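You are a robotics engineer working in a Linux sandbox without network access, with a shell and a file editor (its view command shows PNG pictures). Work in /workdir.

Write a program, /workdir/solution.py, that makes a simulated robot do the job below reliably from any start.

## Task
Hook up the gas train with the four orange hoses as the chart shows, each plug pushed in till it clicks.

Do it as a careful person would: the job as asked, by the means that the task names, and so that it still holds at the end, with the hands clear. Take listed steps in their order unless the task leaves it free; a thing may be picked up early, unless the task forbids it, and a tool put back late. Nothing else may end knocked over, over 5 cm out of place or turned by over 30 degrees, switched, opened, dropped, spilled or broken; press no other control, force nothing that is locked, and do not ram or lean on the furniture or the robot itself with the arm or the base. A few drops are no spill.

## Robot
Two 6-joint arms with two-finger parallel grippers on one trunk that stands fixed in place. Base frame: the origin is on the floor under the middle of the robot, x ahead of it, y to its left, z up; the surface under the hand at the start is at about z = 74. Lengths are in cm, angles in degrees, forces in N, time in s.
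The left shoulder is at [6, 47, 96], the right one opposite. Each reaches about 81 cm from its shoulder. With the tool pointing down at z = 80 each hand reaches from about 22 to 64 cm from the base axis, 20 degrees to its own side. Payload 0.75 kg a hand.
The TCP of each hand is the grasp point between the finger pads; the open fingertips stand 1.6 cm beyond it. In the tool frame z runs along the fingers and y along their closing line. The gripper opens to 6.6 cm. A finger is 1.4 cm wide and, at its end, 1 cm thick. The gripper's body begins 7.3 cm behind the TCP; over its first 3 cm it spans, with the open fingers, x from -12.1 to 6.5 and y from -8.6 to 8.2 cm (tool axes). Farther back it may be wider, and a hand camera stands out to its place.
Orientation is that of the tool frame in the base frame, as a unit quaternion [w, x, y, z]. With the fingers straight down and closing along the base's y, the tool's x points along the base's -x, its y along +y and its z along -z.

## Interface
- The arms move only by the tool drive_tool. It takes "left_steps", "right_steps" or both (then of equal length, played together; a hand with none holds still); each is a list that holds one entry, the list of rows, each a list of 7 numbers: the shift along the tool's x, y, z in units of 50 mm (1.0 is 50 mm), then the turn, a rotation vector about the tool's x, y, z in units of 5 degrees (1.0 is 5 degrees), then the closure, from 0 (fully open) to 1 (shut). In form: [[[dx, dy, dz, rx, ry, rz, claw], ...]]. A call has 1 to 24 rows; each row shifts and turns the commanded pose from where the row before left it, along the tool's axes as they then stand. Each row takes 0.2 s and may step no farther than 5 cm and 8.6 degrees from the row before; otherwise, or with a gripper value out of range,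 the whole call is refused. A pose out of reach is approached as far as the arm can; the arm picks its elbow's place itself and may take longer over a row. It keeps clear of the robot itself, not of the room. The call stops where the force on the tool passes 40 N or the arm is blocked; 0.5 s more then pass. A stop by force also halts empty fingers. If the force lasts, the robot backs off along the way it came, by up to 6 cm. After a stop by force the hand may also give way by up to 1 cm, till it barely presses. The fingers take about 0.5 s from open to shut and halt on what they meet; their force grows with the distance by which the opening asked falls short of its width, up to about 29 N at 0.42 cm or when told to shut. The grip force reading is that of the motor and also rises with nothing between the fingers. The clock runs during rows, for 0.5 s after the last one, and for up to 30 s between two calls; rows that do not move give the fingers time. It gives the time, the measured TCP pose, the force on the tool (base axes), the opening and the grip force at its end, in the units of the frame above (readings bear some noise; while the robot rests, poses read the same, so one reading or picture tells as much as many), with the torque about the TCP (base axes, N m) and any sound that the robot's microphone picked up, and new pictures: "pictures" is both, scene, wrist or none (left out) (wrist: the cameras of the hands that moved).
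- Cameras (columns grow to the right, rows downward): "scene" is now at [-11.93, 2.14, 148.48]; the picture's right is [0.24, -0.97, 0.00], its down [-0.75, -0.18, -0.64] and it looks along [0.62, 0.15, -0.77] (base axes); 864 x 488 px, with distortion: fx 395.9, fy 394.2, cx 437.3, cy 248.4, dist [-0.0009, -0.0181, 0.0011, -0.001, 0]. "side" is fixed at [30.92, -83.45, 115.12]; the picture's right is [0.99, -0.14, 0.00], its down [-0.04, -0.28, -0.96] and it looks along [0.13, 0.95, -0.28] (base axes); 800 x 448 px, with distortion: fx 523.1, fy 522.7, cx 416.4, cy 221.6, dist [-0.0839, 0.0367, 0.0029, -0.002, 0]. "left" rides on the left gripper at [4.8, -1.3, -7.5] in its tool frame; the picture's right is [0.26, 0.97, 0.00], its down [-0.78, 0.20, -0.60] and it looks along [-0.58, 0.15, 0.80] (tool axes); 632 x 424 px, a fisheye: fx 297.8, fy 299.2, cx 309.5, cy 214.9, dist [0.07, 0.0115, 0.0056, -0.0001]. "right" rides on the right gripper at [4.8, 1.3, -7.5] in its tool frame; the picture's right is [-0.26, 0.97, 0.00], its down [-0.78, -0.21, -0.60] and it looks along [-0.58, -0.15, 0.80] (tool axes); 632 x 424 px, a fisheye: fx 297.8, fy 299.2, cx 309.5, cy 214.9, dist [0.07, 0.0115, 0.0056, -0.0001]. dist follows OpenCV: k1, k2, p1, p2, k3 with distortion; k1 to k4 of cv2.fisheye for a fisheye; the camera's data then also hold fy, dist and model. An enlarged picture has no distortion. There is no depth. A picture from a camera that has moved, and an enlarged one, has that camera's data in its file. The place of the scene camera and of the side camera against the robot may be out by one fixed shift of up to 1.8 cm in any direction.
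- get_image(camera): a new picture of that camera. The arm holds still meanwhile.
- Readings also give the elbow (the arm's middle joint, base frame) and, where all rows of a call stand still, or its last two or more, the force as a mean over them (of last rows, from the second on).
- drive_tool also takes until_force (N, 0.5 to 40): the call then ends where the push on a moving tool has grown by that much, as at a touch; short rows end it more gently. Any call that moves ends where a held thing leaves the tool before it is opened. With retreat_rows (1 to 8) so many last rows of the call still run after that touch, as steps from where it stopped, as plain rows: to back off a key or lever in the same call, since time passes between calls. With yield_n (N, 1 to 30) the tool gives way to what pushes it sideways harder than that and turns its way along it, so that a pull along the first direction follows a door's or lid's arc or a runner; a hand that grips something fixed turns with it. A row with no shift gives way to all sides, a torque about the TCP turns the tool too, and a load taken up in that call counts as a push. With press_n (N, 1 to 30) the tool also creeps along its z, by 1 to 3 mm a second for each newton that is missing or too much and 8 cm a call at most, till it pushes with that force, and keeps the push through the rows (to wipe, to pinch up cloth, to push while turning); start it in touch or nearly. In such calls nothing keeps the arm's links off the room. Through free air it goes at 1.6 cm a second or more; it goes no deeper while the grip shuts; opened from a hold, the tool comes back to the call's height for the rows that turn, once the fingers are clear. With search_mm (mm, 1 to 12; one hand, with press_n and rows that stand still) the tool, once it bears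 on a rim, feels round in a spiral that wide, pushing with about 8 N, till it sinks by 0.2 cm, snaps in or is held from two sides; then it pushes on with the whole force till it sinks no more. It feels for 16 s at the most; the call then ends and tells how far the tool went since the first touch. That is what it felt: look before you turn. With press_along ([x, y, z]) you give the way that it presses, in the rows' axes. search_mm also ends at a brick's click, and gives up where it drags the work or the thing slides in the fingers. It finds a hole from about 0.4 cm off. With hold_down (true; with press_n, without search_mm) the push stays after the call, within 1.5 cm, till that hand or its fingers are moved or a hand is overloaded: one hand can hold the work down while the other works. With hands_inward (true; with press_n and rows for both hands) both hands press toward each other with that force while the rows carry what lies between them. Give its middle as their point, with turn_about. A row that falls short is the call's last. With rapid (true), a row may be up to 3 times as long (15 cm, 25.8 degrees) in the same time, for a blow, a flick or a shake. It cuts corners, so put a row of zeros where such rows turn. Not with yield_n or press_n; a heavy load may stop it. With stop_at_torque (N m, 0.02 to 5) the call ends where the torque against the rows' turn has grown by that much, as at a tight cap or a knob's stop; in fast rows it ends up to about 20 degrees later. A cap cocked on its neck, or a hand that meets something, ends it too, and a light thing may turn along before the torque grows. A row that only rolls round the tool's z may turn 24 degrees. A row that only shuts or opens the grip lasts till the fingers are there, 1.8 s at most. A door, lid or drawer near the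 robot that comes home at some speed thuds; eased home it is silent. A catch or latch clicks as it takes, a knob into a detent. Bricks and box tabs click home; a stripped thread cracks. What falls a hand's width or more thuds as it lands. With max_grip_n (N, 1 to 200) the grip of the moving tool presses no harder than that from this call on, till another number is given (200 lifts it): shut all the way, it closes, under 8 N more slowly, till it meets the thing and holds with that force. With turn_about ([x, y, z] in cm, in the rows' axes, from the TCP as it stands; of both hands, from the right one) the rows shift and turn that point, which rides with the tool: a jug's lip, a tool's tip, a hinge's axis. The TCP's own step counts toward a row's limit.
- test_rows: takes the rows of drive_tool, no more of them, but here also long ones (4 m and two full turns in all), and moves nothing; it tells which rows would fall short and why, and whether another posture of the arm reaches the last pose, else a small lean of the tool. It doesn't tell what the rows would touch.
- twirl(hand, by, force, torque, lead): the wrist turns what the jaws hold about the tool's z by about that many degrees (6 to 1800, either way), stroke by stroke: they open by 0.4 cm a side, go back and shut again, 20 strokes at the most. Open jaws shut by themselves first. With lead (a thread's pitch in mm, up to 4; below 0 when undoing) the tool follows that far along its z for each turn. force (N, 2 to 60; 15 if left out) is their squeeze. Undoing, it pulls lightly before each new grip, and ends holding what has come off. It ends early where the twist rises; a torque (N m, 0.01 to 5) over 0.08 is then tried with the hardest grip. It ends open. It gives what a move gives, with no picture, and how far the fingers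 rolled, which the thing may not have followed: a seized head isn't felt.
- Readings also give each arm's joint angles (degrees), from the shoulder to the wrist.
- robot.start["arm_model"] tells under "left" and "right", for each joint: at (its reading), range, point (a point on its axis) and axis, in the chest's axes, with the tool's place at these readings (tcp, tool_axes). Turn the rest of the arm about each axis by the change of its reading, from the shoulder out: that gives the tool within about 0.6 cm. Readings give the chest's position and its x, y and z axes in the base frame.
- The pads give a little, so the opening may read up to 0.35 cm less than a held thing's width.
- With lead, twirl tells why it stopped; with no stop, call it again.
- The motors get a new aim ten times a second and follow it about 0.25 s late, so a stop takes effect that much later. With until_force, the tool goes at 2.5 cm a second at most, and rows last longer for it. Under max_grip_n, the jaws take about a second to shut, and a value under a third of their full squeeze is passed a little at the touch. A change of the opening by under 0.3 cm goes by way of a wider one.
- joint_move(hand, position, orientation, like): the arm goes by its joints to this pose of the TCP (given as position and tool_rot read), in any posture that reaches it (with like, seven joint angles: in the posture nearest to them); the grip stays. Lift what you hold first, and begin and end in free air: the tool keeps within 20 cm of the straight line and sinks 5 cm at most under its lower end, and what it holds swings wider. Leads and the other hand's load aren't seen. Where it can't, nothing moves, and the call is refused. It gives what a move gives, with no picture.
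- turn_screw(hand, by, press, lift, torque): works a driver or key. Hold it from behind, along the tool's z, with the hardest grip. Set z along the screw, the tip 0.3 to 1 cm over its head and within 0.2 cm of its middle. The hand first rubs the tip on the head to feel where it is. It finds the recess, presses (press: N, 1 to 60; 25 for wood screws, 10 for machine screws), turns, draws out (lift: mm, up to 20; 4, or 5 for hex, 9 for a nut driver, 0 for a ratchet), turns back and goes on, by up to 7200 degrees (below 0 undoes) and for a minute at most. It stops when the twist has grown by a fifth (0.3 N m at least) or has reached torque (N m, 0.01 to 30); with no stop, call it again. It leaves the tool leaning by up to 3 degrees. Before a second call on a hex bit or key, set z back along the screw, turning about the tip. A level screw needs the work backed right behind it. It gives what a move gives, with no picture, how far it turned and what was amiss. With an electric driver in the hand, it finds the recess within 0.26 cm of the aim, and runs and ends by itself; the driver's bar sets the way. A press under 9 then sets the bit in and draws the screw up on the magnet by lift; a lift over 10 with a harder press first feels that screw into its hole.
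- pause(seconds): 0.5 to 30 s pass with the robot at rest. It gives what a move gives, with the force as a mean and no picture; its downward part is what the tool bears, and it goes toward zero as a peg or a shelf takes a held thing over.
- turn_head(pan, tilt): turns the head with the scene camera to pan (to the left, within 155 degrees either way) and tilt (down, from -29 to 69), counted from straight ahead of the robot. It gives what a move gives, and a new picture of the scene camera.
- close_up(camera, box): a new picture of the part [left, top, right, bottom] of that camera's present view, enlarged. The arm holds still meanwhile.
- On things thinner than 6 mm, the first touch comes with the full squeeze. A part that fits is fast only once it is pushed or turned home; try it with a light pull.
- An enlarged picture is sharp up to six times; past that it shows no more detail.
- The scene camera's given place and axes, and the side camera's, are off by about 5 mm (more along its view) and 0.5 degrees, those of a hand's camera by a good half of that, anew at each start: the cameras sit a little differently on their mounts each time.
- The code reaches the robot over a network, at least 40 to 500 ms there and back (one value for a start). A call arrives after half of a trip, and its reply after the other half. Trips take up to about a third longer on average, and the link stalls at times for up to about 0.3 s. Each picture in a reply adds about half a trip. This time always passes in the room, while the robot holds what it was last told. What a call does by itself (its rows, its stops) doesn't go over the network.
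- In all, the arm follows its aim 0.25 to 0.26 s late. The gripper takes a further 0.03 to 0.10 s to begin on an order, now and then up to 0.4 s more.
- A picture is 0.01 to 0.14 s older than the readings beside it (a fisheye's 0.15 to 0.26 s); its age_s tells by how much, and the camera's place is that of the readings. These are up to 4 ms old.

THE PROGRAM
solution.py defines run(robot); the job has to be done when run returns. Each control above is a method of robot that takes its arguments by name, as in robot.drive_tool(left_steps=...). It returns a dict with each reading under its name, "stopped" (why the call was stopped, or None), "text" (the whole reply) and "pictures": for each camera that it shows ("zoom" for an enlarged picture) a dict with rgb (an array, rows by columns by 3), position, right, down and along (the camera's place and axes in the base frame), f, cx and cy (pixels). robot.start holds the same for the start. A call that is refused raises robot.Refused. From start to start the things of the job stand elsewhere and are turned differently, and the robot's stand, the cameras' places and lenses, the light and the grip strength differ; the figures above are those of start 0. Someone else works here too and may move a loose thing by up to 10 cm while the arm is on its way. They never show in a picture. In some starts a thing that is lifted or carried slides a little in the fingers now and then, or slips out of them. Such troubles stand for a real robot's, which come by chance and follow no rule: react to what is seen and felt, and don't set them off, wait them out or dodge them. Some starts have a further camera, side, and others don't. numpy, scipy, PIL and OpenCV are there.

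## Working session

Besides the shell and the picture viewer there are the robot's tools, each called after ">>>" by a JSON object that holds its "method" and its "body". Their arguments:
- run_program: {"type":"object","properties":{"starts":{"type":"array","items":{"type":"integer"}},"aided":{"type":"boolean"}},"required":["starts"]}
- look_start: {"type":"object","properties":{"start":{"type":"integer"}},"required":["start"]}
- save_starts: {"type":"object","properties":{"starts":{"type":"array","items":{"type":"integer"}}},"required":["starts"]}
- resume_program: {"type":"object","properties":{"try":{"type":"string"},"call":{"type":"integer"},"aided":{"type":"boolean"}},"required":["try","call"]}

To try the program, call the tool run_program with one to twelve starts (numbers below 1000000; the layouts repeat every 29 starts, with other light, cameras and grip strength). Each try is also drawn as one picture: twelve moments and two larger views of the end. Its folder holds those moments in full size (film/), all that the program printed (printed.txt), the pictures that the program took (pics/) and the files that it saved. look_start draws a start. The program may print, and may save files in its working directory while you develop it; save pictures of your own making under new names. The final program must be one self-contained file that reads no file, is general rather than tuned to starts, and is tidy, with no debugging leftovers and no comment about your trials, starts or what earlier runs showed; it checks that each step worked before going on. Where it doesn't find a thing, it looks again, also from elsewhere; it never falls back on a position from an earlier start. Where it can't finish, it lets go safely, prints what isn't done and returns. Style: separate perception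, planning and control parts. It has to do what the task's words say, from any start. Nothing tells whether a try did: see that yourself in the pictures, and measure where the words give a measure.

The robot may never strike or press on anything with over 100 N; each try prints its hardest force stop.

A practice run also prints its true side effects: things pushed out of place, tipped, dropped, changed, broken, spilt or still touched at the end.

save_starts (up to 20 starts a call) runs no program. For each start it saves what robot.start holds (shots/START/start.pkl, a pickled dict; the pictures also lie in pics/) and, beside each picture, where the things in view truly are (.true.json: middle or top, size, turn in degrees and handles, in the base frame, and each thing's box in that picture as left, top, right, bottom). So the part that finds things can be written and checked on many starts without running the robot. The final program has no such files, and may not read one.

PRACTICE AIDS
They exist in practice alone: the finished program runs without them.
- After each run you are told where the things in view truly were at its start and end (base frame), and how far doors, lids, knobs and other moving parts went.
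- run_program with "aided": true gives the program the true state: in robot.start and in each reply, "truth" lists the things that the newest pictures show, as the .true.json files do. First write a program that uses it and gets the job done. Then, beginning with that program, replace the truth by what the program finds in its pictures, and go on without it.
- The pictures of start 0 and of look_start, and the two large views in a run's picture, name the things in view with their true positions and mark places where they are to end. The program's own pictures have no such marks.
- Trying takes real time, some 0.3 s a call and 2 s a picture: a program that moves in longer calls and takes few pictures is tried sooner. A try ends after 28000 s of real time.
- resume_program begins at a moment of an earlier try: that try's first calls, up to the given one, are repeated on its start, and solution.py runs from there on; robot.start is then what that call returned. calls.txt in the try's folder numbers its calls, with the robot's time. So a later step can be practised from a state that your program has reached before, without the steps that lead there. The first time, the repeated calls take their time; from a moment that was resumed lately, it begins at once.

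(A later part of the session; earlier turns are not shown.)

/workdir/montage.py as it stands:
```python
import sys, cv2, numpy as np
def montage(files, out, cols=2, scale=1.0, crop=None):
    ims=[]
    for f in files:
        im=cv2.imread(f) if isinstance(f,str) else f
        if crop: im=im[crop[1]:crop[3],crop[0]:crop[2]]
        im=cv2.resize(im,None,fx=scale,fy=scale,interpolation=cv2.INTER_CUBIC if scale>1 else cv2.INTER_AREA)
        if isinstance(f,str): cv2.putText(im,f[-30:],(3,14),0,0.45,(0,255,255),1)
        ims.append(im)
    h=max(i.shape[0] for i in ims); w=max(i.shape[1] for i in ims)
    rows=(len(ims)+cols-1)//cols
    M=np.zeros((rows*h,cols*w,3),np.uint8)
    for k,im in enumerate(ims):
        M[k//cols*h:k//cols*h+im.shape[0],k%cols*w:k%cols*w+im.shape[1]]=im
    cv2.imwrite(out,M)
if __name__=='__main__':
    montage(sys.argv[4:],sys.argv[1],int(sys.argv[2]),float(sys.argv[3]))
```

View /workdir/v/a.png

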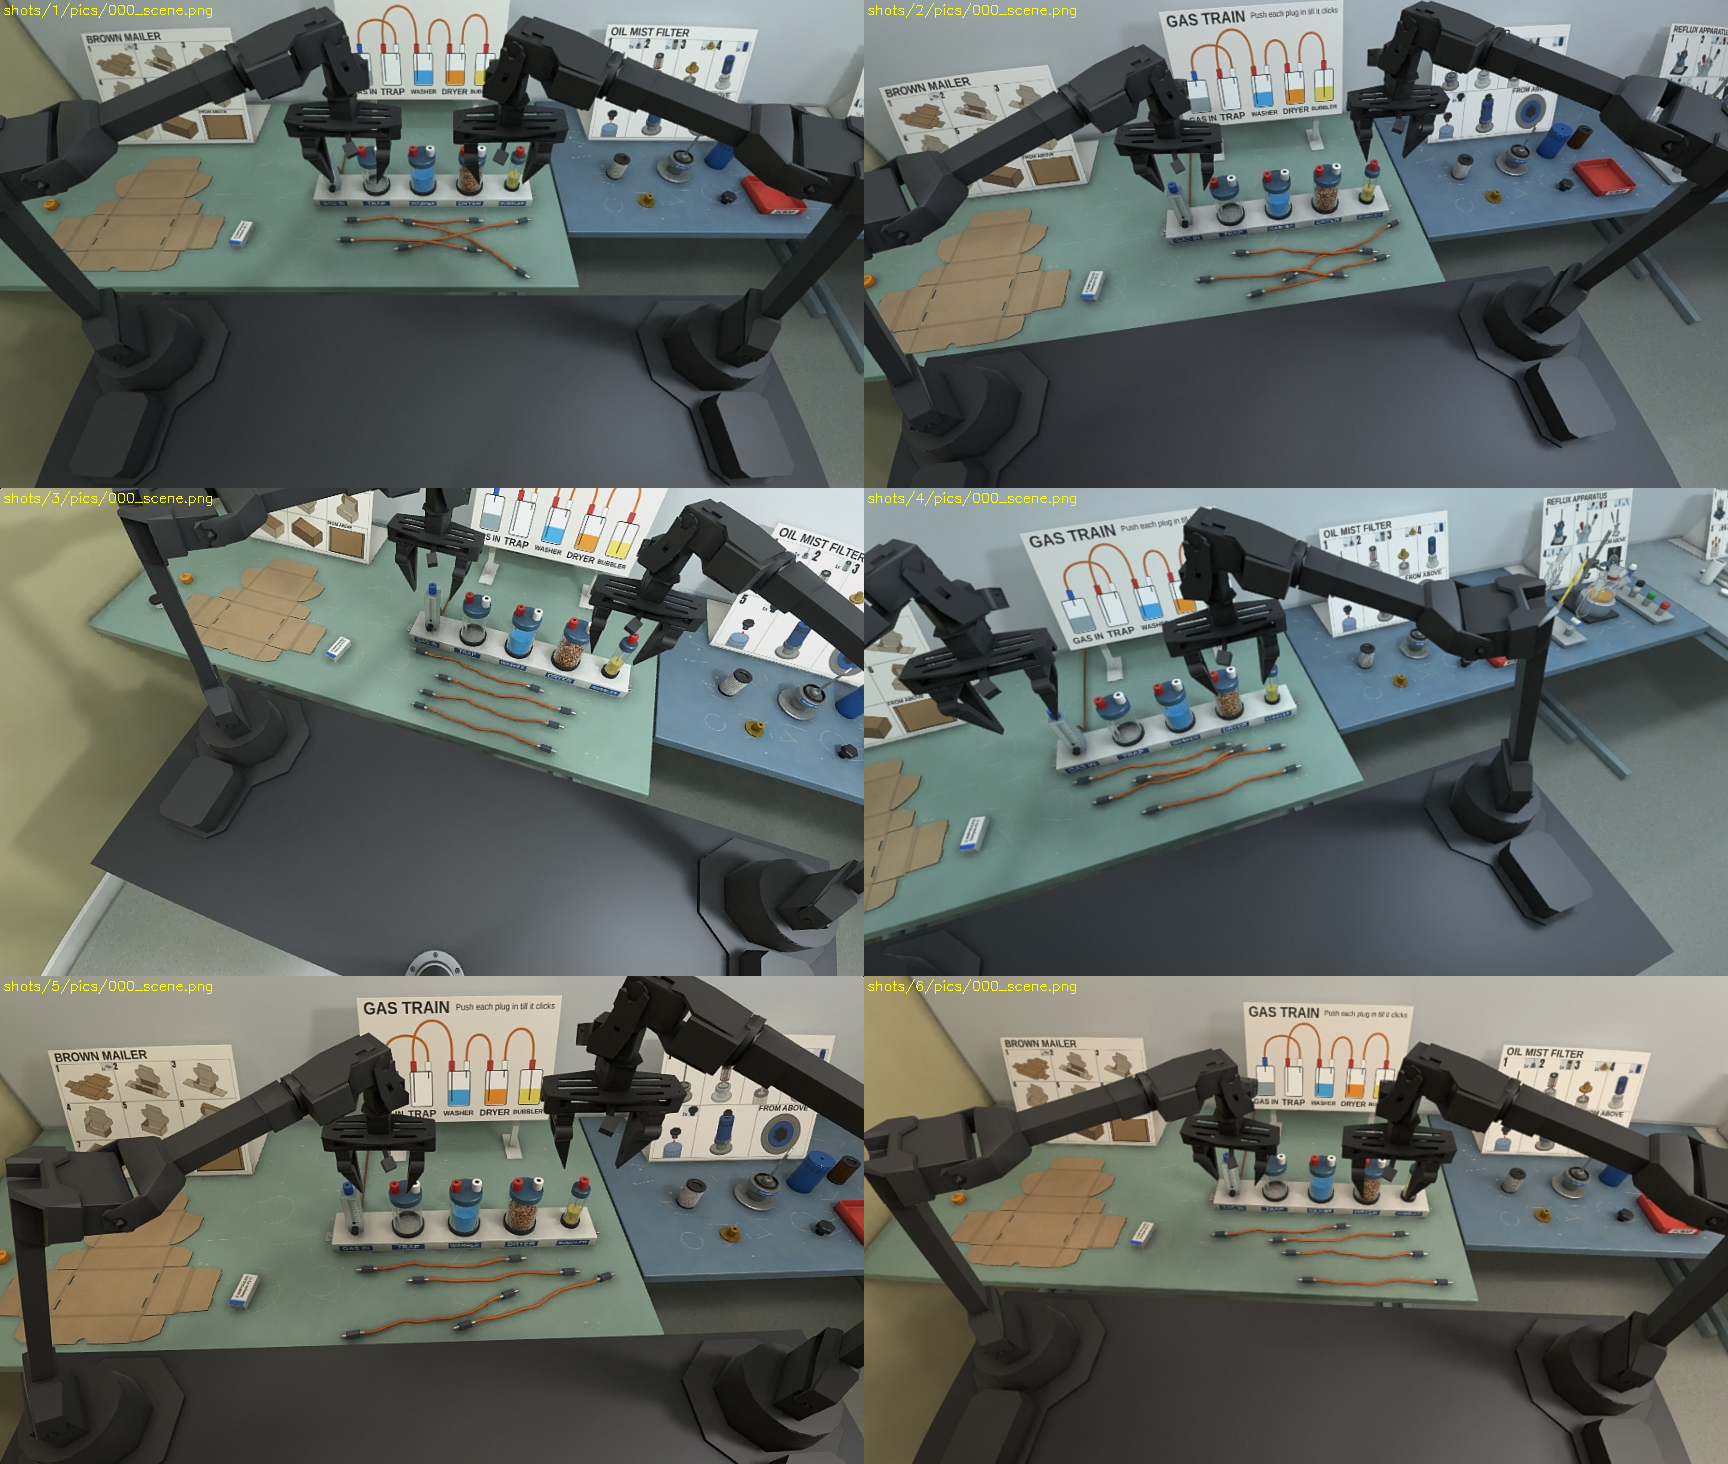

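View /workdir/v/b.png

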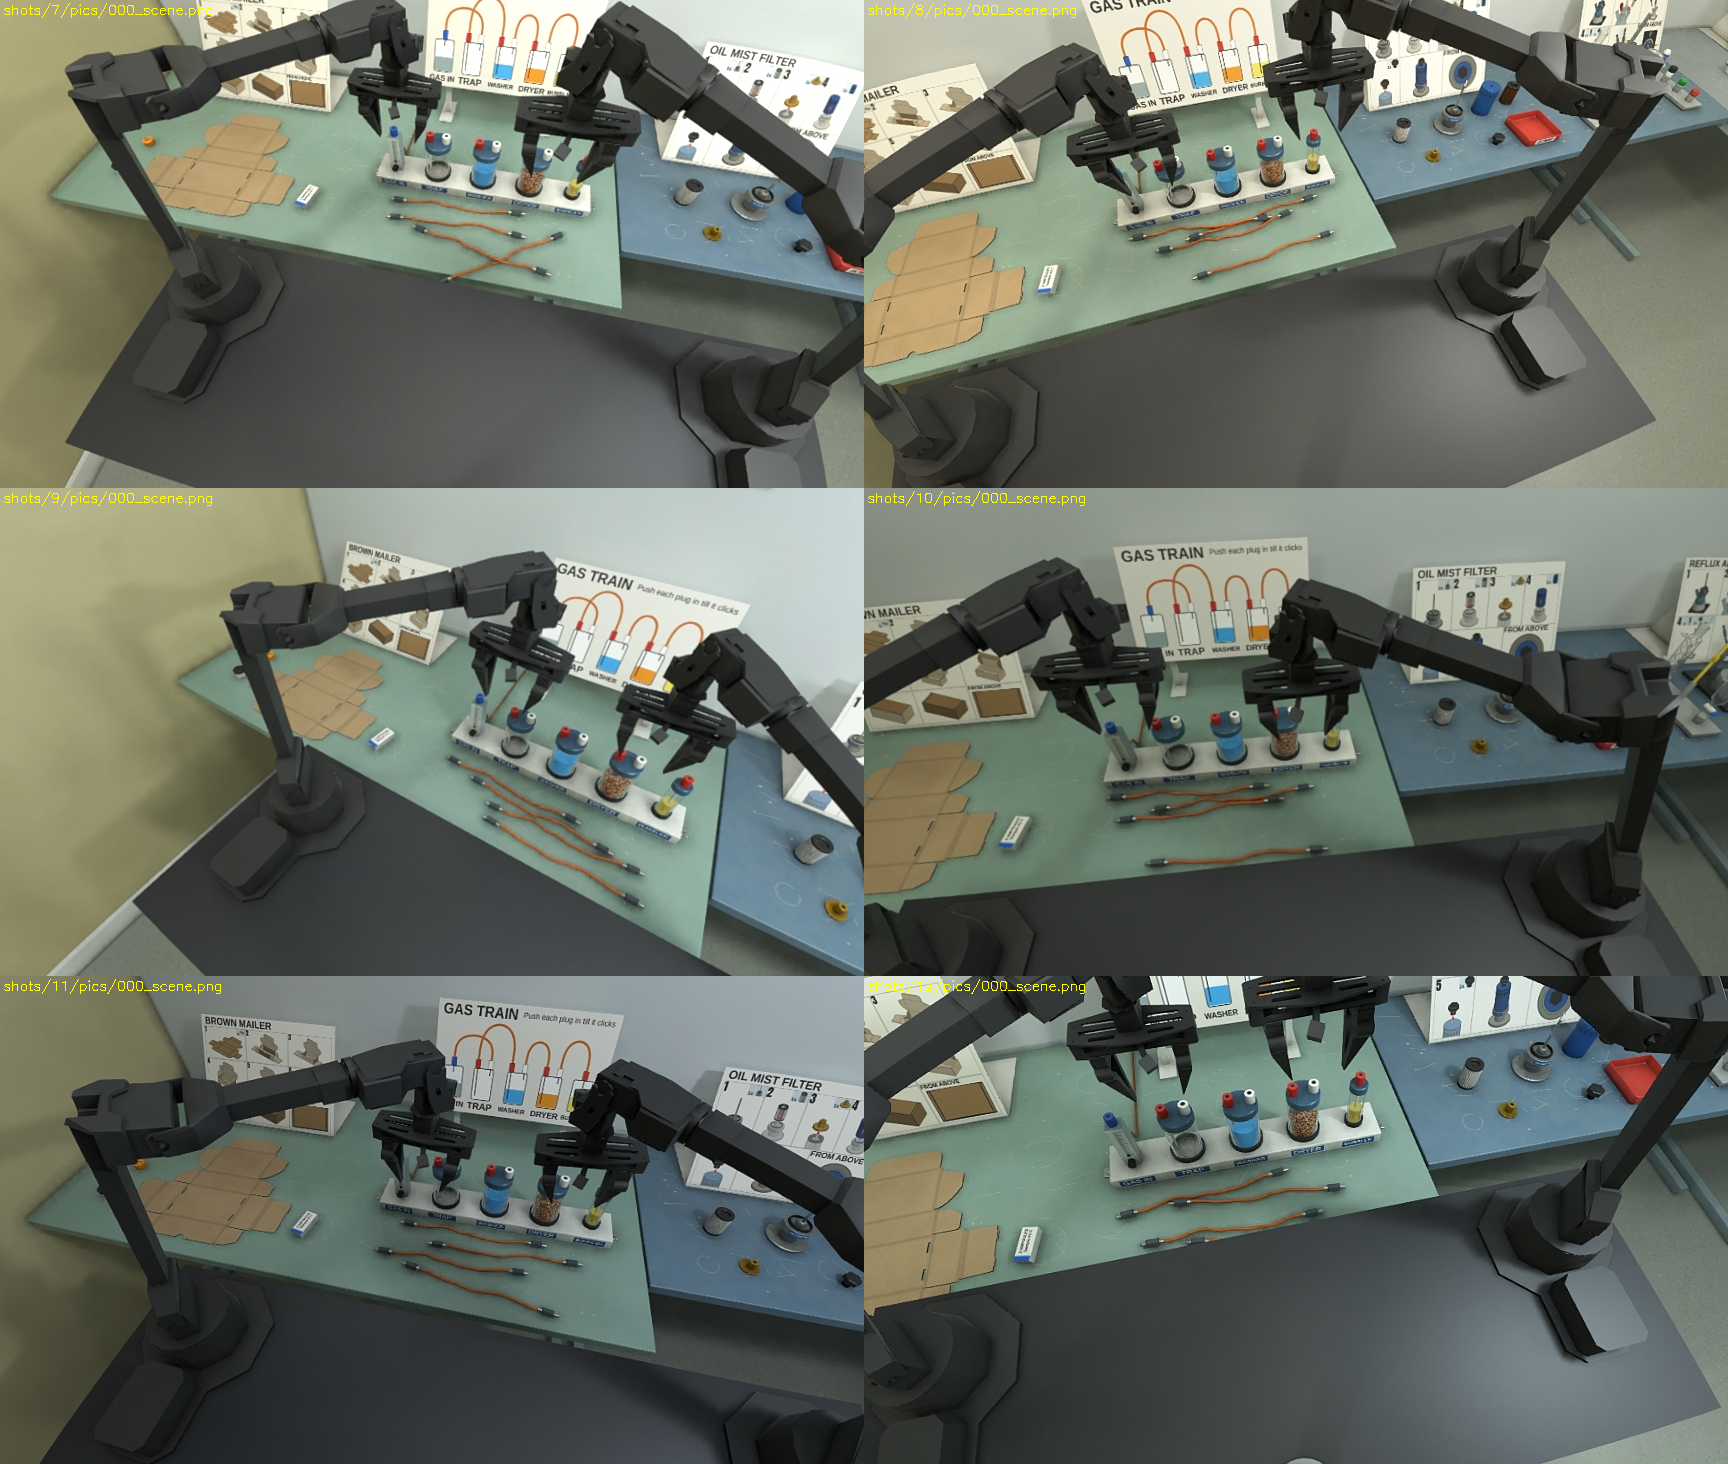

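```bash
cd /workdir; python3 montage.py v/a.png 3 0.75 shots/{13,14,15,16,17,18,19,20,21}/pics/000_scene.png; python3 montage.py v/b.png 3 0.75 shots/{22,23,24,25,26,27,28}/pics/000_scene.png; python3 - <<'E'
import json,glob,pickle,os
for s in range(29):
    d=pickle.load(open(f'shots/{s}/start.pkl','rb'))
    th={}
    names=set()
    for f in glob.glob(f'shots/{s}/pics/*.true.json'):
        for t in json.load(open(f))['things']:
            names.add(t['name'])
            if t['name']=='hose plug': th[tuple(t['centre'])]=t
    print(s,list(d['pictures']),d['head pan, tilt'],d['left_position'],d['right_position'],d['pictures']['scene']['position'],d['chest position'],d['arm_model']['left']['point'][1], names)
    print('    ',[(c,t['yaw']) for c,t in th.items()])
E
```

```text
0 ['scene', 'right', 'left', 'side'] [13.7, 50.5] [32.15, 14.91, 105.78] [35.89, -21.45, 103.09] [-11.93   2.14 148.48] [0.0, -0.01, 96.0] [6.0, 47.0, 0.0] {'orange hose', 'hose plug', 'ampoule case'}
     [((45.4, 15.9, 74.7), 180.0), ((45.3, -15.1, 74.7), 180.0), ((39.5, 8.3, 74.7), -170.0), ((44.9, -22.3, 74.7), -170.0), ((26.2, 15.1, 74.7), -170.0), ((34.7, -14.5, 74.7), -157.0), ((38.8, 4.8, 75.3), 158.0), ((26.6, -23.7, 74.9), 159.0)]
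1 ['scene', 'right', 'left', 'side'] [0.3, 56.6] [26.7, 11.16, 106.98] [26.89, -10.62, 106.42] [-1.2470e+01  4.0000e-02  1.4757e+02] [-0.01, -0.01, 95.99] [6.0, 47.0, 0.0] {'orange hose', 'hose plug'}
     [((43.1, 20.9, 74.7), -178.0), ((42.9, -10.0, 74.7), 178.0), ((36.9, 21.6, 74.7), -1.0), ((34.1, -9.1, 74.7), -10.0), ((34.6, 7.6, 74.8), 21.0), ((42.9, -22.3, 74.8), 16.0), ((42.4, 6.8, 74.8), -14.0), ((27.8, -19.9, 74.7), -40.0)]
2 ['scene', 'right', 'left', 'side'] [-9.3, 55.0] [33.97, 9.85, 102.94] [33.45, -25.06, 105.65] [-12.37  -1.36 147.8 ] [-0.0, 0.0, 96.01] [6.0, 47.0, 0.0] {'orange hose', 'hose plug', 'ampoule case'}
     [((37.3, 3.8, 74.8), 175.0), ((32.8, -26.9, 74.8), 170.0), ((31.3, 12.3, 74.8), 177.0), ((27.3, -18.3, 74.8), 162.0), ((28.8, -6.9, 74.7), -157.0), ((40.2, -35.8, 74.7), -159.0), ((25.8, 1.1, 74.7), -171.0), ((30.5, -29.5, 74.7), -171.0)]
3 ['scene', 'right', 'left', 'side'] [18.9, 62.0] [36.79, 19.77, 103.02] [33.27, -11.76, 102.98] [-13.66   2.4  146.82] [0.01, -0.01, 96.01] [6.0, 47.0, 0.0] {'orange hose', 'hose plug', 'ampoule case'}
     [((45.2, 27.0, 74.7), 177.0), ((43.4, -4.0, 74.7), 177.0), ((39.0, 18.7, 74.7), -179.0), ((39.4, -12.3, 74.7), -179.0), ((33.3, 20.7, 74.7), -178.0), ((34.6, -10.3, 74.7), -178.0), ((29.2, 21.3, 74.7), 177.0), ((27.9, -9.6, 74.7), 177.0)]
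4 ['scene', 'right', 'left', 'side'] [-20.0, 51.3] [30.15, 18.66, 109.69] [27.56, -8.64, 109.05] [-12.32  -3.04 148.36] [0.01, 0.01, 96.01] [6.0, 47.0, 0.0] {'orange hose', 'hose plug'}
     [((44.8, 26.3, 74.7), 178.0), ((44.0, -4.7, 74.7), 178.0), ((40.9, 14.1, 74.7), 178.0), ((39.4, -16.9, 74.7), 177.0), ((38.2, 22.4, 74.7), -179.0), ((41.9, -8.3, 74.8), -166.0), ((32.3, 12.7, 74.7), 180.0), ((32.4, -18.3, 74.7), -179.0)]
5 ['scene', 'right', 'left', 'side'] [-1.9, 50.3] [34.61, 7.14, 102.88] [29.05, -20.23, 112.01] [-11.65  -0.29 148.52] [0.0, 0.0, 95.99] [6.0, 47.0, 0.0] {'orange hose', 'hose plug', 'ampoule case'}
     [((38.0, 13.5, 74.7), -177.0), ((39.7, -17.4, 74.7), -177.0), ((35.1, 3.1, 74.7), -178.0), ((36.1, -27.9, 74.7), -178.0), ((23.7, 15.1, 74.7), -171.0), ((31.4, -14.9, 74.7), -160.0), ((24.9, -5.5, 74.7), -163.0), ((34.7, -34.9, 74.7), -161.0)]
6 ['scene', 'right', 'left', 'side'] [2.4, 51.7] [32.45, 14.12, 103.02] [26.57, -11.35, 106.74] [-11.84   0.38 148.29] [-0.0, 0.0, 95.99] [6.0, 47.0, 0.0] {'orange hose', 'hose plug', 'ampoule case'}
     [((39.7, 23.2, 74.7), -173.0), ((43.7, -7.6, 74.7), -173.0), ((38.6, 8.6, 74.7), -174.0), ((41.9, -22.3, 74.7), -174.0), ((34.9, 5.1, 74.7), -178.0), ((36.0, -25.9, 74.7), -178.0), ((27.7, 0.8, 74.7), -178.0), ((28.5, -30.2, 74.7), -178.0)]
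7 ['scene', 'right', 'left', 'side'] [12.6, 58.0] [37.01, 19.4, 103.03] [27.44, -9.02, 108.96] [-12.87   1.75 147.36] [-0.02, -0.01, 96.01] [6.0, 47.0, 0.0] {'orange hose', 'hose plug', 'ampoule case'}
     [((43.0, 23.6, 74.7), -176.0), ((45.2, -7.3, 74.7), -176.0), ((37.4, 22.9, 74.7), -172.0), ((38.4, -8.0, 74.7), 175.0), ((35.2, 15.9, 74.8), 168.0), ((29.4, -14.5, 74.8), 170.0), ((22.4, 7.4, 73.9), -144.0), ((40.5, -17.8, 74.7), -143.0)]
8 ['scene', 'right', 'left', 'side'] [-17.0, 57.5] [33.6, 11.07, 102.96] [30.48, -17.99, 109.73] [-12.96  -2.37 147.43] [0.02, 0.0, 96.02] [6.0, 47.0, 0.0] {'orange hose', 'hose plug', 'ampoule case'}
     [((44.9, 22.2, 74.8), 177.0), ((41.9, -8.6, 74.8), 174.0), ((41.1, 9.1, 74.7), -172.0), ((45.0, -21.7, 74.7), -175.0), ((39.5, 16.4, 74.7), 175.0), ((41.8, -14.3, 74.7), -168.0), ((29.8, 8.7, 74.7), -174.0), ((32.6, -22.1, 74.7), -175.0)]
9 ['scene', 'right', 'left', 'side'] [31.6, 48.1] [30.09, 18.74, 108.55] [35.01, -3.74, 102.81] [-12.77   4.88 148.87] [0.01, -0.01, 96.01] [6.0, 47.0, 0.0] {'orange hose', 'hose plug'}
     [((37.7, 32.2, 74.7), 179.0), ((37.0, 1.2, 74.7), 179.0), ((35.2, 24.1, 74.7), 177.0), ((33.5, -6.9, 74.7), 177.0), ((30.8, 17.5, 74.7), -177.0), ((32.3, -13.4, 74.7), -177.0), ((27.1, 16.4, 74.7), 178.0), ((26.0, -14.6, 74.7), 178.0)]
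10 ['scene', 'right', 'left', 'side'] [-6.4, 48.6] [30.01, 18.83, 107.73] [28.17, -6.27, 105.56] [-11.51  -1.03 148.79] [0.01, 0.01, 96.0] [6.0, 47.0, 0.0] {'orange hose', 'hose plug'}
     [((40.1, 33.4, 74.7), 179.0), ((39.4, 2.4, 74.7), 179.0), ((34.2, 30.4, 74.7), -178.0), ((35.6, -0.6, 74.7), -178.0), ((36.0, 23.6, 74.7), -176.0), ((37.9, -7.4, 74.7), -176.0), ((23.9, 22.8, 74.7), 179.0), ((23.1, -8.2, 74.7), 179.0)]
11 ['scene', 'right', 'left', 'side'] [13.0, 50.6] [32.13, 14.81, 103.08] [33.81, -9.86, 102.96] [-11.92   2.03 148.47] [-0.02, 0.01, 96.02] [6.0, 47.0, 0.0] {'orange hose', 'hose plug', 'ampoule case'}
     [((44.7, 22.6, 74.7), -179.0), ((45.2, -8.4, 74.7), -179.0), ((40.0, 14.5, 74.7), -177.0), ((41.6, -16.4, 74.7), -177.0), ((35.5, 26.1, 74.7), -178.0), ((36.5, -4.9, 74.7), -178.0), ((32.9, 18.9, 74.7), 171.0), ((28.1, -11.7, 74.7), 171.0)]
12 ['scene', 'right', 'left', 'side'] [-12.1, 63.7] [33.97, 9.61, 102.94] [26.41, -11.82, 109.69] [-13.67  -1.51 146.61] [-0.01, 0.01, 95.99] [6.0, 47.0, 0.0] {'orange hose', 'hose plug', 'ampoule case'}
     [((31.2, 23.7, 74.7), -174.0), ((34.6, -7.1, 74.7), -174.0), ((31.6, 13.4, 74.7), 174.0), ((28.4, -17.4, 74.7), 174.0), ((24.0, 19.3, 74.7), 180.0), ((23.8, -11.7, 74.7), 180.0), ((22.4, 10.9, 74.7), 173.0), ((18.5, -19.8, 74.7), 173.0)]
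13 ['scene', 'right', 'left', 'side'] [21.3, 46.5] [31.98, 15.13, 103.04] [27.36, -9.27, 109.92] [-11.86   3.44 149.12] [0.01, -0.01, 95.99] [6.0, 47.0, 0.0] {'orange hose', 'hose plug', 'ampoule case'}
     [((42.1, 28.0, 74.7), -175.0), ((44.9, -2.8, 74.7), -175.0), ((41.1, 20.3, 74.7), 179.0), ((40.5, -10.7, 74.7), 179.0), ((31.1, 18.9, 74.7), -169.0), ((36.5, -11.6, 74.7), -170.0), ((26.7, 8.0, 74.7), -158.0), ((33.7, -21.9, 74.7), -177.0)]
14 ['scene', 'right', 'left', 'side'] [-23.1, 55.2] [34.06, 9.23, 102.94] [29.69, -19.25, 110.14] [-12.96  -3.3  147.77] [0.0, 0.02, 95.99] [6.0, 47.0, 0.0] {'orange hose', 'hose plug', 'ampoule case'}
     [((43.0, 11.3, 74.7), -178.0), ((44.0, -19.7, 74.7), -178.0), ((42.3, 21.7, 74.7), 173.0), ((38.6, -9.1, 74.7), 173.0), ((37.8, 11.6, 74.7), 172.0), ((37.5, -19.3, 74.7), -174.0), ((29.5, -6.1, 74.7), -167.0), ((37.4, -36.0, 74.7), -166.0)]
15 ['scene', 'right', 'left', 'side'] [10.8, 45.0] [31.22, 16.69, 108.11] [32.61, -13.6, 103.01] [-11.21   1.81 149.38] [-0.0, 0.01, 96.0] [6.0, 47.0, 0.0] {'orange hose', 'hose plug'}
     [((45.3, 28.3, 74.7), -180.0), ((45.6, -2.7, 74.7), -180.0), ((41.2, 29.4, 74.7), 178.0), ((40.0, -1.6, 74.7), 178.0), ((39.4, 8.6, 74.7), 171.0), ((38.1, -22.2, 74.7), -174.0), ((35.3, 20.2, 74.7), 172.0), ((31.3, -10.5, 74.7), 174.0)]
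16 ['scene', 'right', 'left', 'side'] [-3.8, 62.6] [36.42, 20.62, 103.09] [34.26, -8.1, 102.89] [-13.37  -0.49 146.74] [0.0, -0.0, 96.01] [6.0, 47.0, 0.0] {'orange hose', 'hose plug', 'ampoule case'}
     [((33.9, 27.0, 74.8), -173.0), ((38.0, -3.8, 74.8), -179.0), ((40.8, 26.6, 74.8), 165.0), ((33.2, -3.4, 74.8), 166.0), ((31.0, 14.1, 74.7), 177.0), ((29.4, -16.9, 74.7), 177.0), ((22.7, 9.6, 74.7), -179.0), ((23.4, -21.4, 74.7), -179.0)]
17 ['scene', 'right', 'left', 'side'] [-0.6, 53.8] [32.45, 14.06, 103.07] [33.07, -12.34, 102.97] [-1.2090e+01 -8.0000e-02  1.4797e+02] [-0.0, -0.02, 95.99] [6.0, 47.0, 0.0] {'orange hose', 'hose plug', 'ampoule case'}
     [((39.7, 27.8, 74.7), 177.0), ((38.2, -3.2, 74.7), 177.0), ((35.0, 17.8, 74.7), -177.0), ((36.8, -13.1, 74.7), -177.0), ((28.1, 21.8, 74.8), -178.0), ((25.5, -9.0, 74.8), 169.0), ((24.2, 11.1, 74.7), -165.0), ((31.7, -19.0, 74.7), -169.0)]
18 ['scene', 'right', 'left', 'side'] [8.6, 60.1] [32.86, 13.17, 102.97] [32.58, -13.65, 103.04] [-13.07   1.16 147.07] [-0.0, 0.02, 96.0] [6.0, 47.0, 0.0] {'orange hose', 'hose plug', 'ampoule case'}
     [((44.5, 26.5, 74.7), -179.0), ((45.0, -4.5, 74.7), -179.0), ((33.1, 25.5, 74.7), -166.0), ((40.4, -4.7, 74.7), -166.0), ((36.3, 3.7, 74.7), -172.0), ((40.4, -27.1, 74.7), -172.0), ((29.0, 7.8, 74.7), 179.0), ((28.4, -23.2, 74.7), 179.0)]
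19 ['scene', 'right', 'left', 'side'] [-25.3, 67.6] [27.16, 10.1, 106.91] [32.55, -13.77, 103.02] [-14.78  -2.81 146.14] [-0.0, 0.0, 96.0] [6.0, 47.0, 0.0] {'orange hose', 'hose plug'}
     [((38.9, 22.5, 74.7), -180.0), ((39.0, -8.5, 74.7), -180.0), ((33.6, 15.9, 74.7), -173.0), ((37.4, -14.9, 74.7), -173.0), ((23.3, 14.8, 74.7), -168.0), ((29.9, -15.5, 74.7), -168.0), ((25.1, -1.0, 74.7), -165.0), ((33.4, -30.8, 74.7), -164.0)]
20 ['scene', 'right', 'left', 'side'] [14.1, 58.9] [36.88, 19.62, 103.05] [27.29, -9.58, 106.33] [-13.03   1.93 147.25] [0.01, -0.01, 96.01] [6.0, 47.0, 0.0] {'orange hose', 'hose plug', 'ampoule case'}
     [((40.2, 28.3, 74.7), 179.0), ((41.9, -2.7, 74.7), -175.0), ((35.8, 16.6, 74.7), -174.0), ((39.0, -14.3, 74.7), -174.0), ((32.5, 28.3, 74.7), 179.0), ((32.2, -2.7, 74.7), 179.0), ((24.9, 5.8, 74.7), -176.0), ((26.9, -25.1, 74.7), -176.0)]
21 ['scene', 'right', 'left', 'side'] [-1.5, 42.9] [26.99, 10.66, 107.46] [31.49, -16.02, 103.06] [-10.84  -0.25 149.73] [0.02, -0.01, 96.01] [6.0, 47.0, 0.0] {'orange hose', 'hose plug'}
     [((38.8, 19.4, 74.7), 179.0), ((39.8, -11.5, 74.7), -175.0), ((34.4, 19.5, 74.7), 177.0), ((37.0, -11.2, 74.7), -169.0), ((31.4, 8.4, 74.7), -177.0), ((32.9, -22.5, 74.7), -175.0), ((27.2, 6.0, 74.7), 177.0), ((25.6, -24.9, 74.7), 177.0)]
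22 ['scene', 'right', 'left', 'side'] [-6.5, 43.3] [35.18, 22.6, 107.22] [27.3, -9.48, 105.62] [-10.93  -1.11 149.67] [0.0, 0.0, 95.99] [6.0, 47.0, 0.0] {'orange hose', 'hose plug', 'ampoule case'}
     [((45.3, 28.4, 74.7), 175.0), ((42.7, -2.5, 74.7), 175.0), ((37.6, 27.6, 74.7), 177.0), ((36.3, -3.4, 74.7), 178.0), ((33.0, 19.6, 74.7), -175.0), ((34.6, -11.4, 74.7), 180.0), ((32.0, 8.3, 74.7), -177.0), ((33.5, -22.6, 74.7), -177.0)]
23 ['scene', 'right', 'left', 'side'] [36.5, 63.9] [26.78, 23.35, 115.89] [28.74, -0.34, 104.89] [-14.94   4.26 146.59] [0.01, 0.0, 96.0] [6.0, 47.0, 0.0] {'orange hose', 'hose plug'}
     [((27.7, 30.5, 74.8), -141.0), ((46.0, 5.5, 74.8), -147.0), ((42.1, 36.2, 74.8), 171.0), ((37.7, 5.6, 74.9), 173.0), ((32.6, 23.4, 74.7), -158.0), ((44.0, -5.4, 74.7), -160.0), ((30.0, 33.5, 74.8), -177.0), ((31.9, 2.5, 74.7), -176.0)]
24 ['scene', 'right', 'left', 'side'] [-2.9, 47.1] [34.9, 5.37, 102.87] [31.19, -16.69, 108.36] [-11.3   -0.47 149.02] [0.0, 0.02, 96.0] [6.0, 47.0, 0.0] {'orange hose', 'hose plug', 'ampoule case'}
     [((39.5, 16.6, 74.7), -172.0), ((44.0, -14.1, 74.7), -172.0), ((39.3, 6.9, 74.7), -176.0), ((41.5, -24.0, 74.7), -176.0), ((34.9, 6.0, 74.7), -174.0), ((38.4, -24.8, 74.7), -171.0), ((28.3, -6.9, 74.7), -157.0), ((40.5, -35.4, 74.7), -156.0)]
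25 ['scene', 'right', 'left', 'side'] [14.3, 55.2] [30.29, 18.31, 108.11] [33.96, -9.27, 102.87] [-12.54   2.08 147.77] [0.02, -0.01, 96.01] [6.0, 47.0, 0.0] {'orange hose', 'hose plug'}
     [((38.7, 33.9, 74.7), -178.0), ((39.6, 3.0, 74.7), -178.0), ((36.1, 27.6, 74.7), -177.0), ((37.8, -3.4, 74.7), -177.0), ((31.6, 30.5, 74.7), 174.0), ((28.4, -0.3, 74.7), 174.0), ((27.7, 19.7, 74.7), 176.0), ((25.5, -11.2, 74.7), 176.0)]
26 ['scene', 'right', 'left', 'side'] [10.8, 43.6] [36.18, 20.95, 103.08] [33.22, -11.8, 103.01] [-11.07   1.83 149.61] [0.01, -0.01, 96.0] [6.0, 47.0, 0.0] {'orange hose', 'hose plug', 'ampoule case'}
     [((44.2, 25.8, 74.7), 178.0), ((43.2, -5.2, 74.7), 177.0), ((40.1, 19.8, 74.8), -169.0), ((46.2, -10.6, 74.8), -169.0), ((35.4, 4.1, 74.7), -170.0), ((41.8, -26.2, 74.7), -165.0), ((29.5, 4.9, 74.7), -168.0), ((36.1, -25.4, 74.7), -168.0)]
27 ['scene', 'right', 'left', 'side'] [29.6, 54.6] [37.08, 30.64, 110.61] [35.15, -2.05, 102.84] [-13.32   4.2  147.85] [-0.01, -0.0, 96.02] [6.0, 47.0, 0.0] {'orange hose', 'hose plug', 'ampoule case'}
     [((41.7, 37.3, 74.7), -170.0), ((46.4, 6.7, 74.7), -172.0), ((35.3, 24.7, 74.8), -150.0), ((43.6, -5.1, 74.7), -169.0), ((36.5, 28.9, 74.7), 180.0), ((36.6, -2.1, 74.7), -180.0), ((30.0, 15.2, 74.7), 178.0), ((29.0, -15.7, 74.7), 178.0)]
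28 ['scene', 'right', 'left', 'side'] [16.1, 43.1] [39.2, 23.66, 103.06] [27.21, -9.62, 106.95] [-11.24   2.74 149.7 ] [-0.01, -0.01, 96.0] [6.0, 47.0, 0.0] {'orange hose', 'brown mailer right inner wall', 'hose plug', 'ampoule case'}
     [((39.9, 27.9, 74.7), -171.0), ((44.7, -2.7, 74.7), -171.0), ((40.2, 10.9, 74.7), -172.0), ((44.8, -19.8, 74.7), -172.0), ((35.0, 12.3, 74.7), -179.0), ((35.6, -18.7, 74.7), -179.0), ((28.9, 19.2, 74.7), -174.0), ((32.0, -11.7, 74.7), -174.0)]
```

View /workdir/v/a.png

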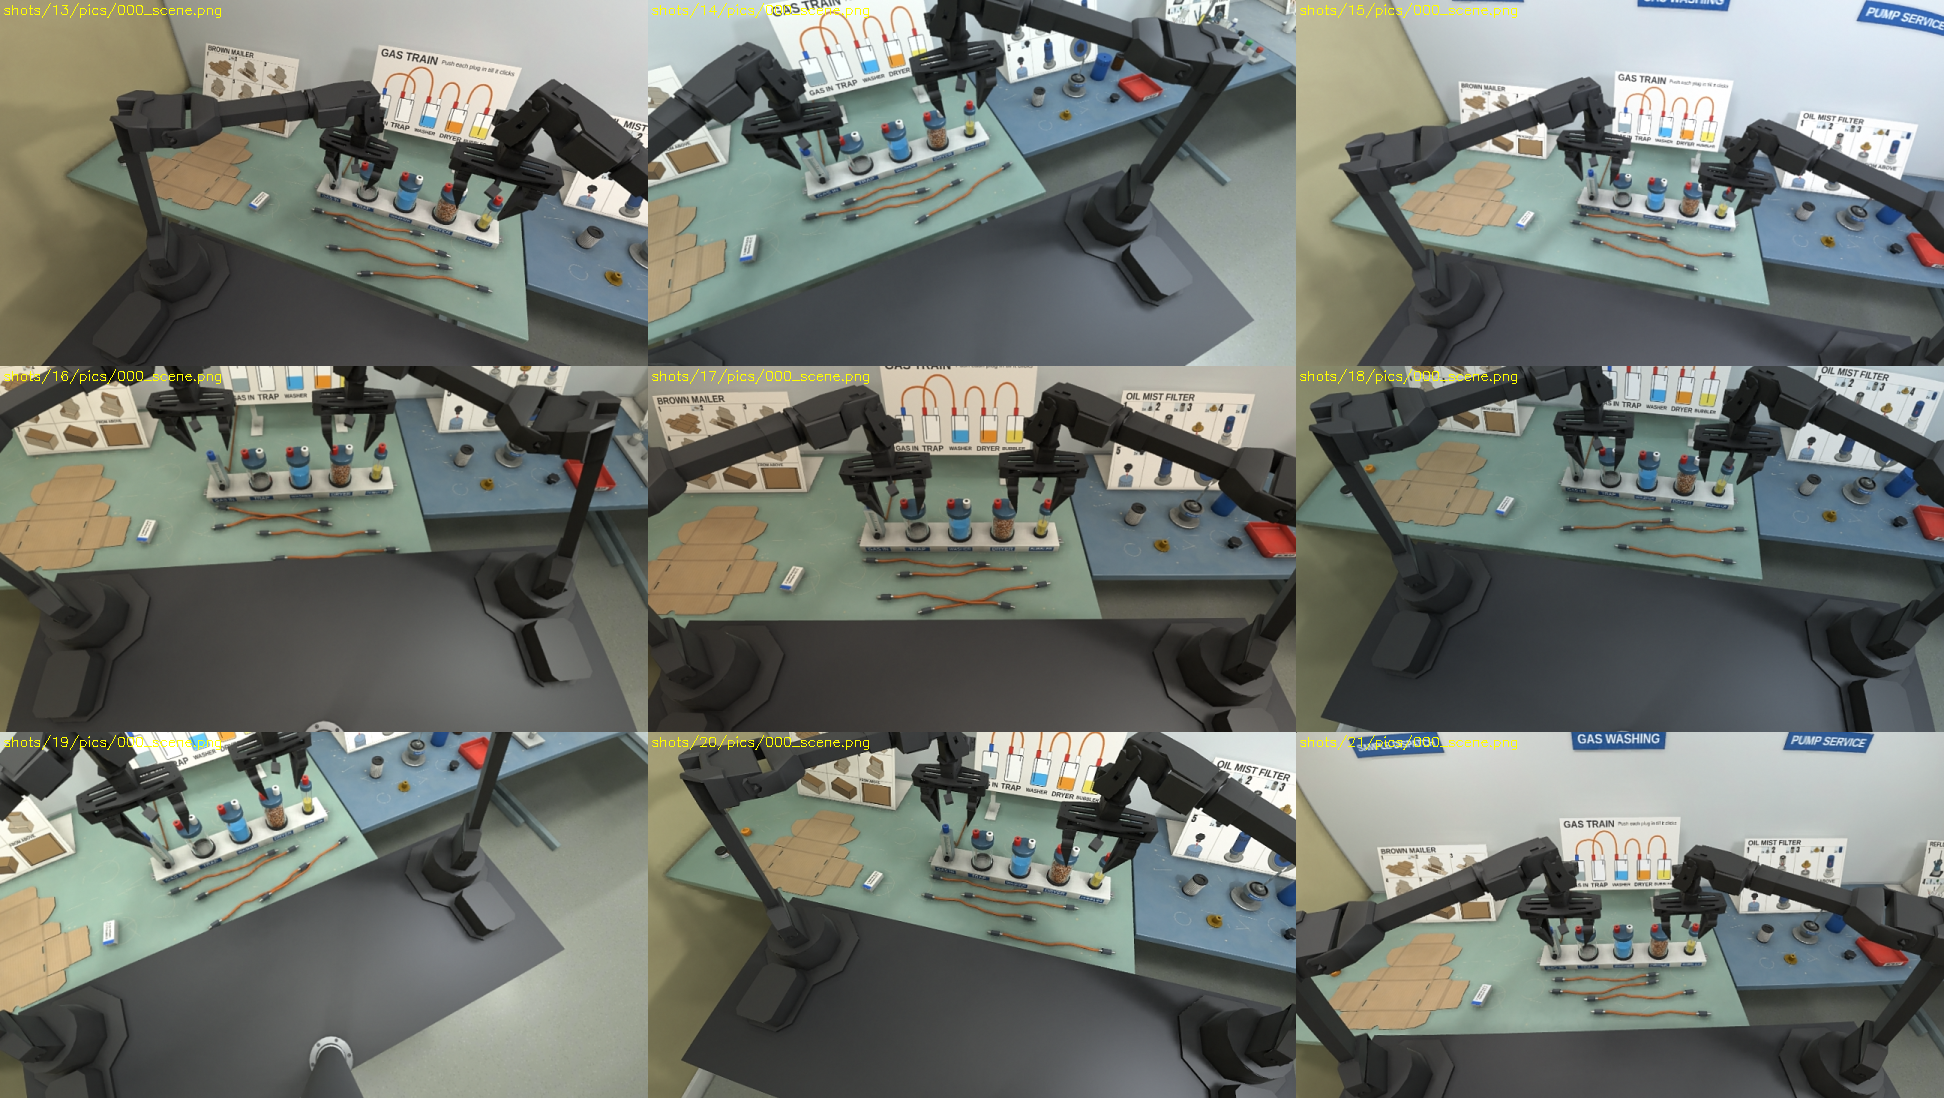

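View /workdir/v/b.png

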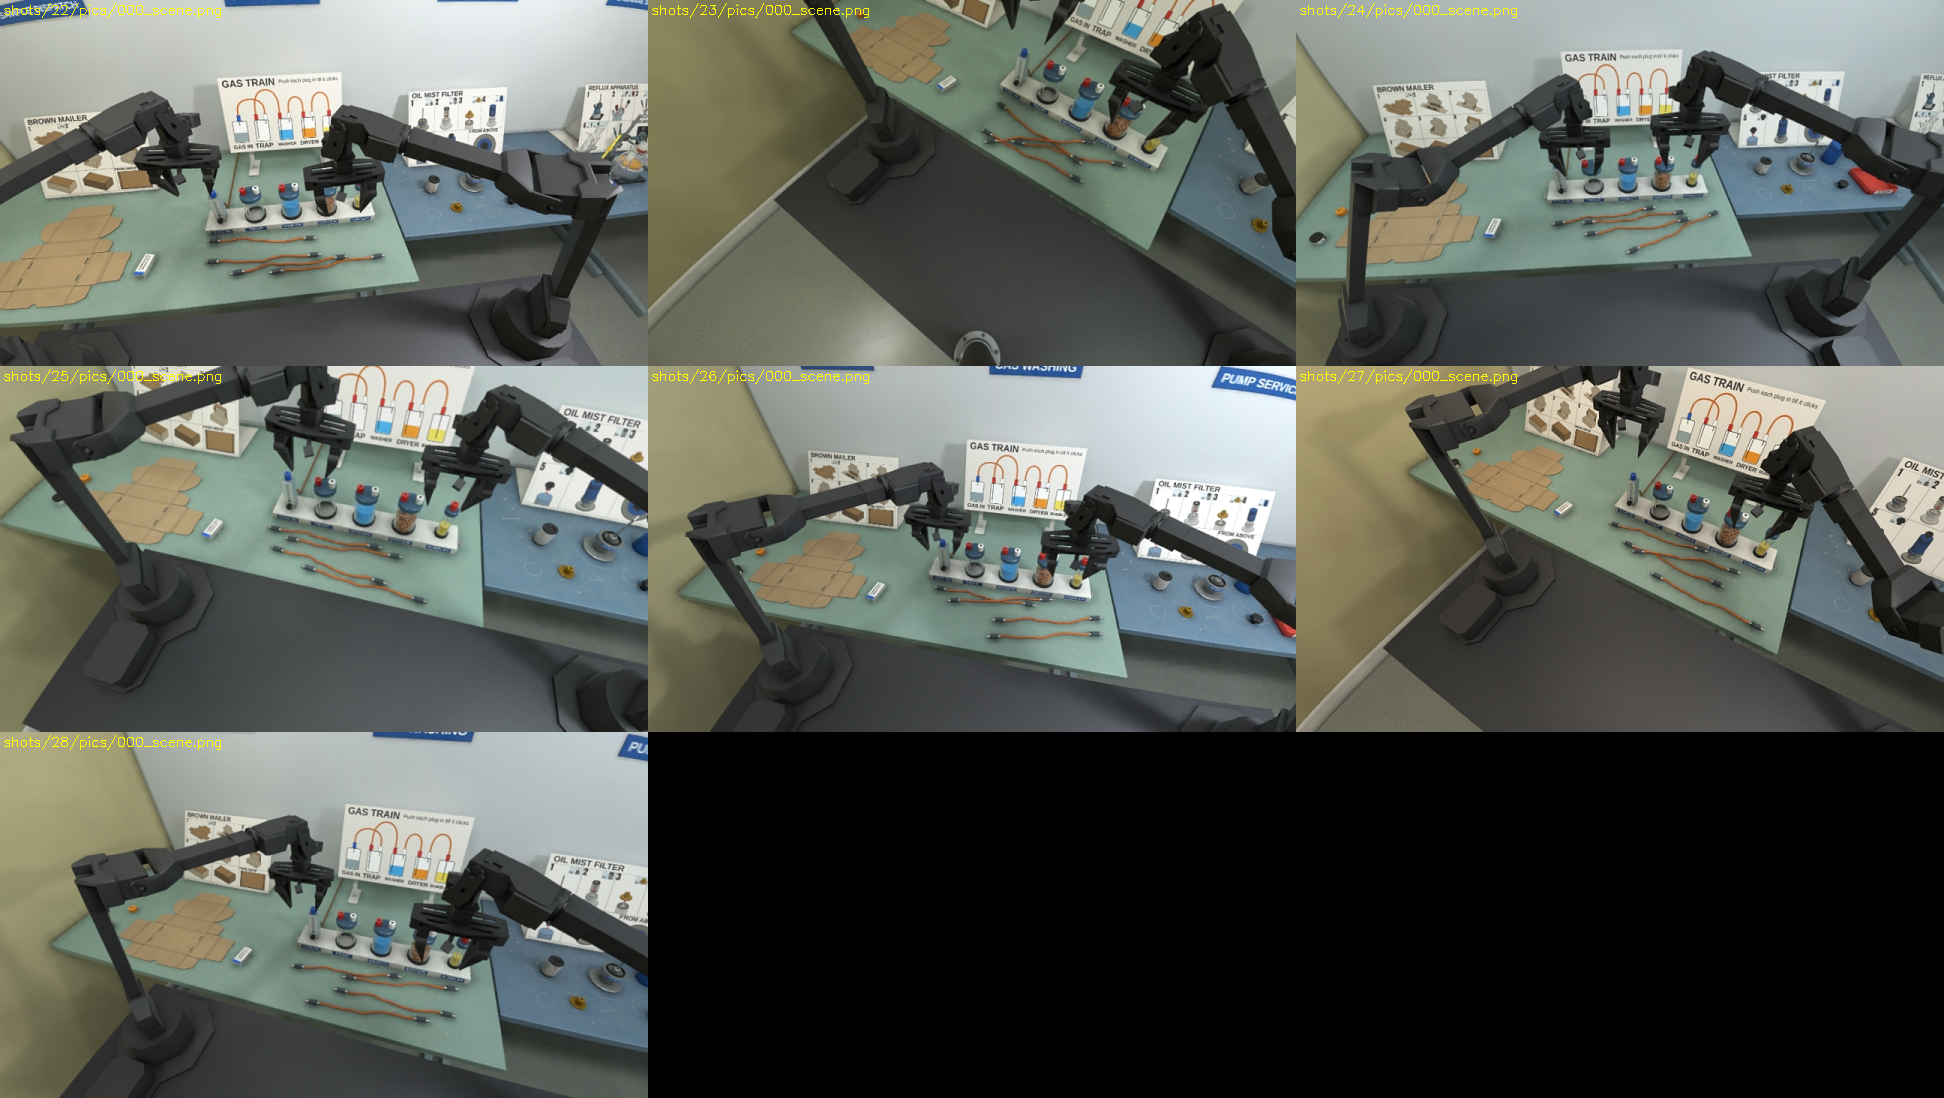

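```bash
cd /workdir; cat > solution.py <<'E'
import numpy as np
def run(robot):
    print([m for m in dir(robot) if not m.startswith('_')])
    for cam, box in [('scene',[455,5,675,150]),('scene',[400,150,544,240]),('scene',[510,165,670,265]),('left',[170,160,350,300]),('left',[250,130,340,190]),('right',[270,160,480,300]),('side',[420,180,600,400]),('side',[310,320,420,400]),('side',[560,80,780,290])]:
        r=robot.close_up(camera=cam,box=box)
        p=r['pictures']['zoom']
        print(r['text'])
        print({k:(v.shape if k=='rgb' else v) for k,v in p.items()}, list(r.keys()))
E
```

```text
(no output)
```

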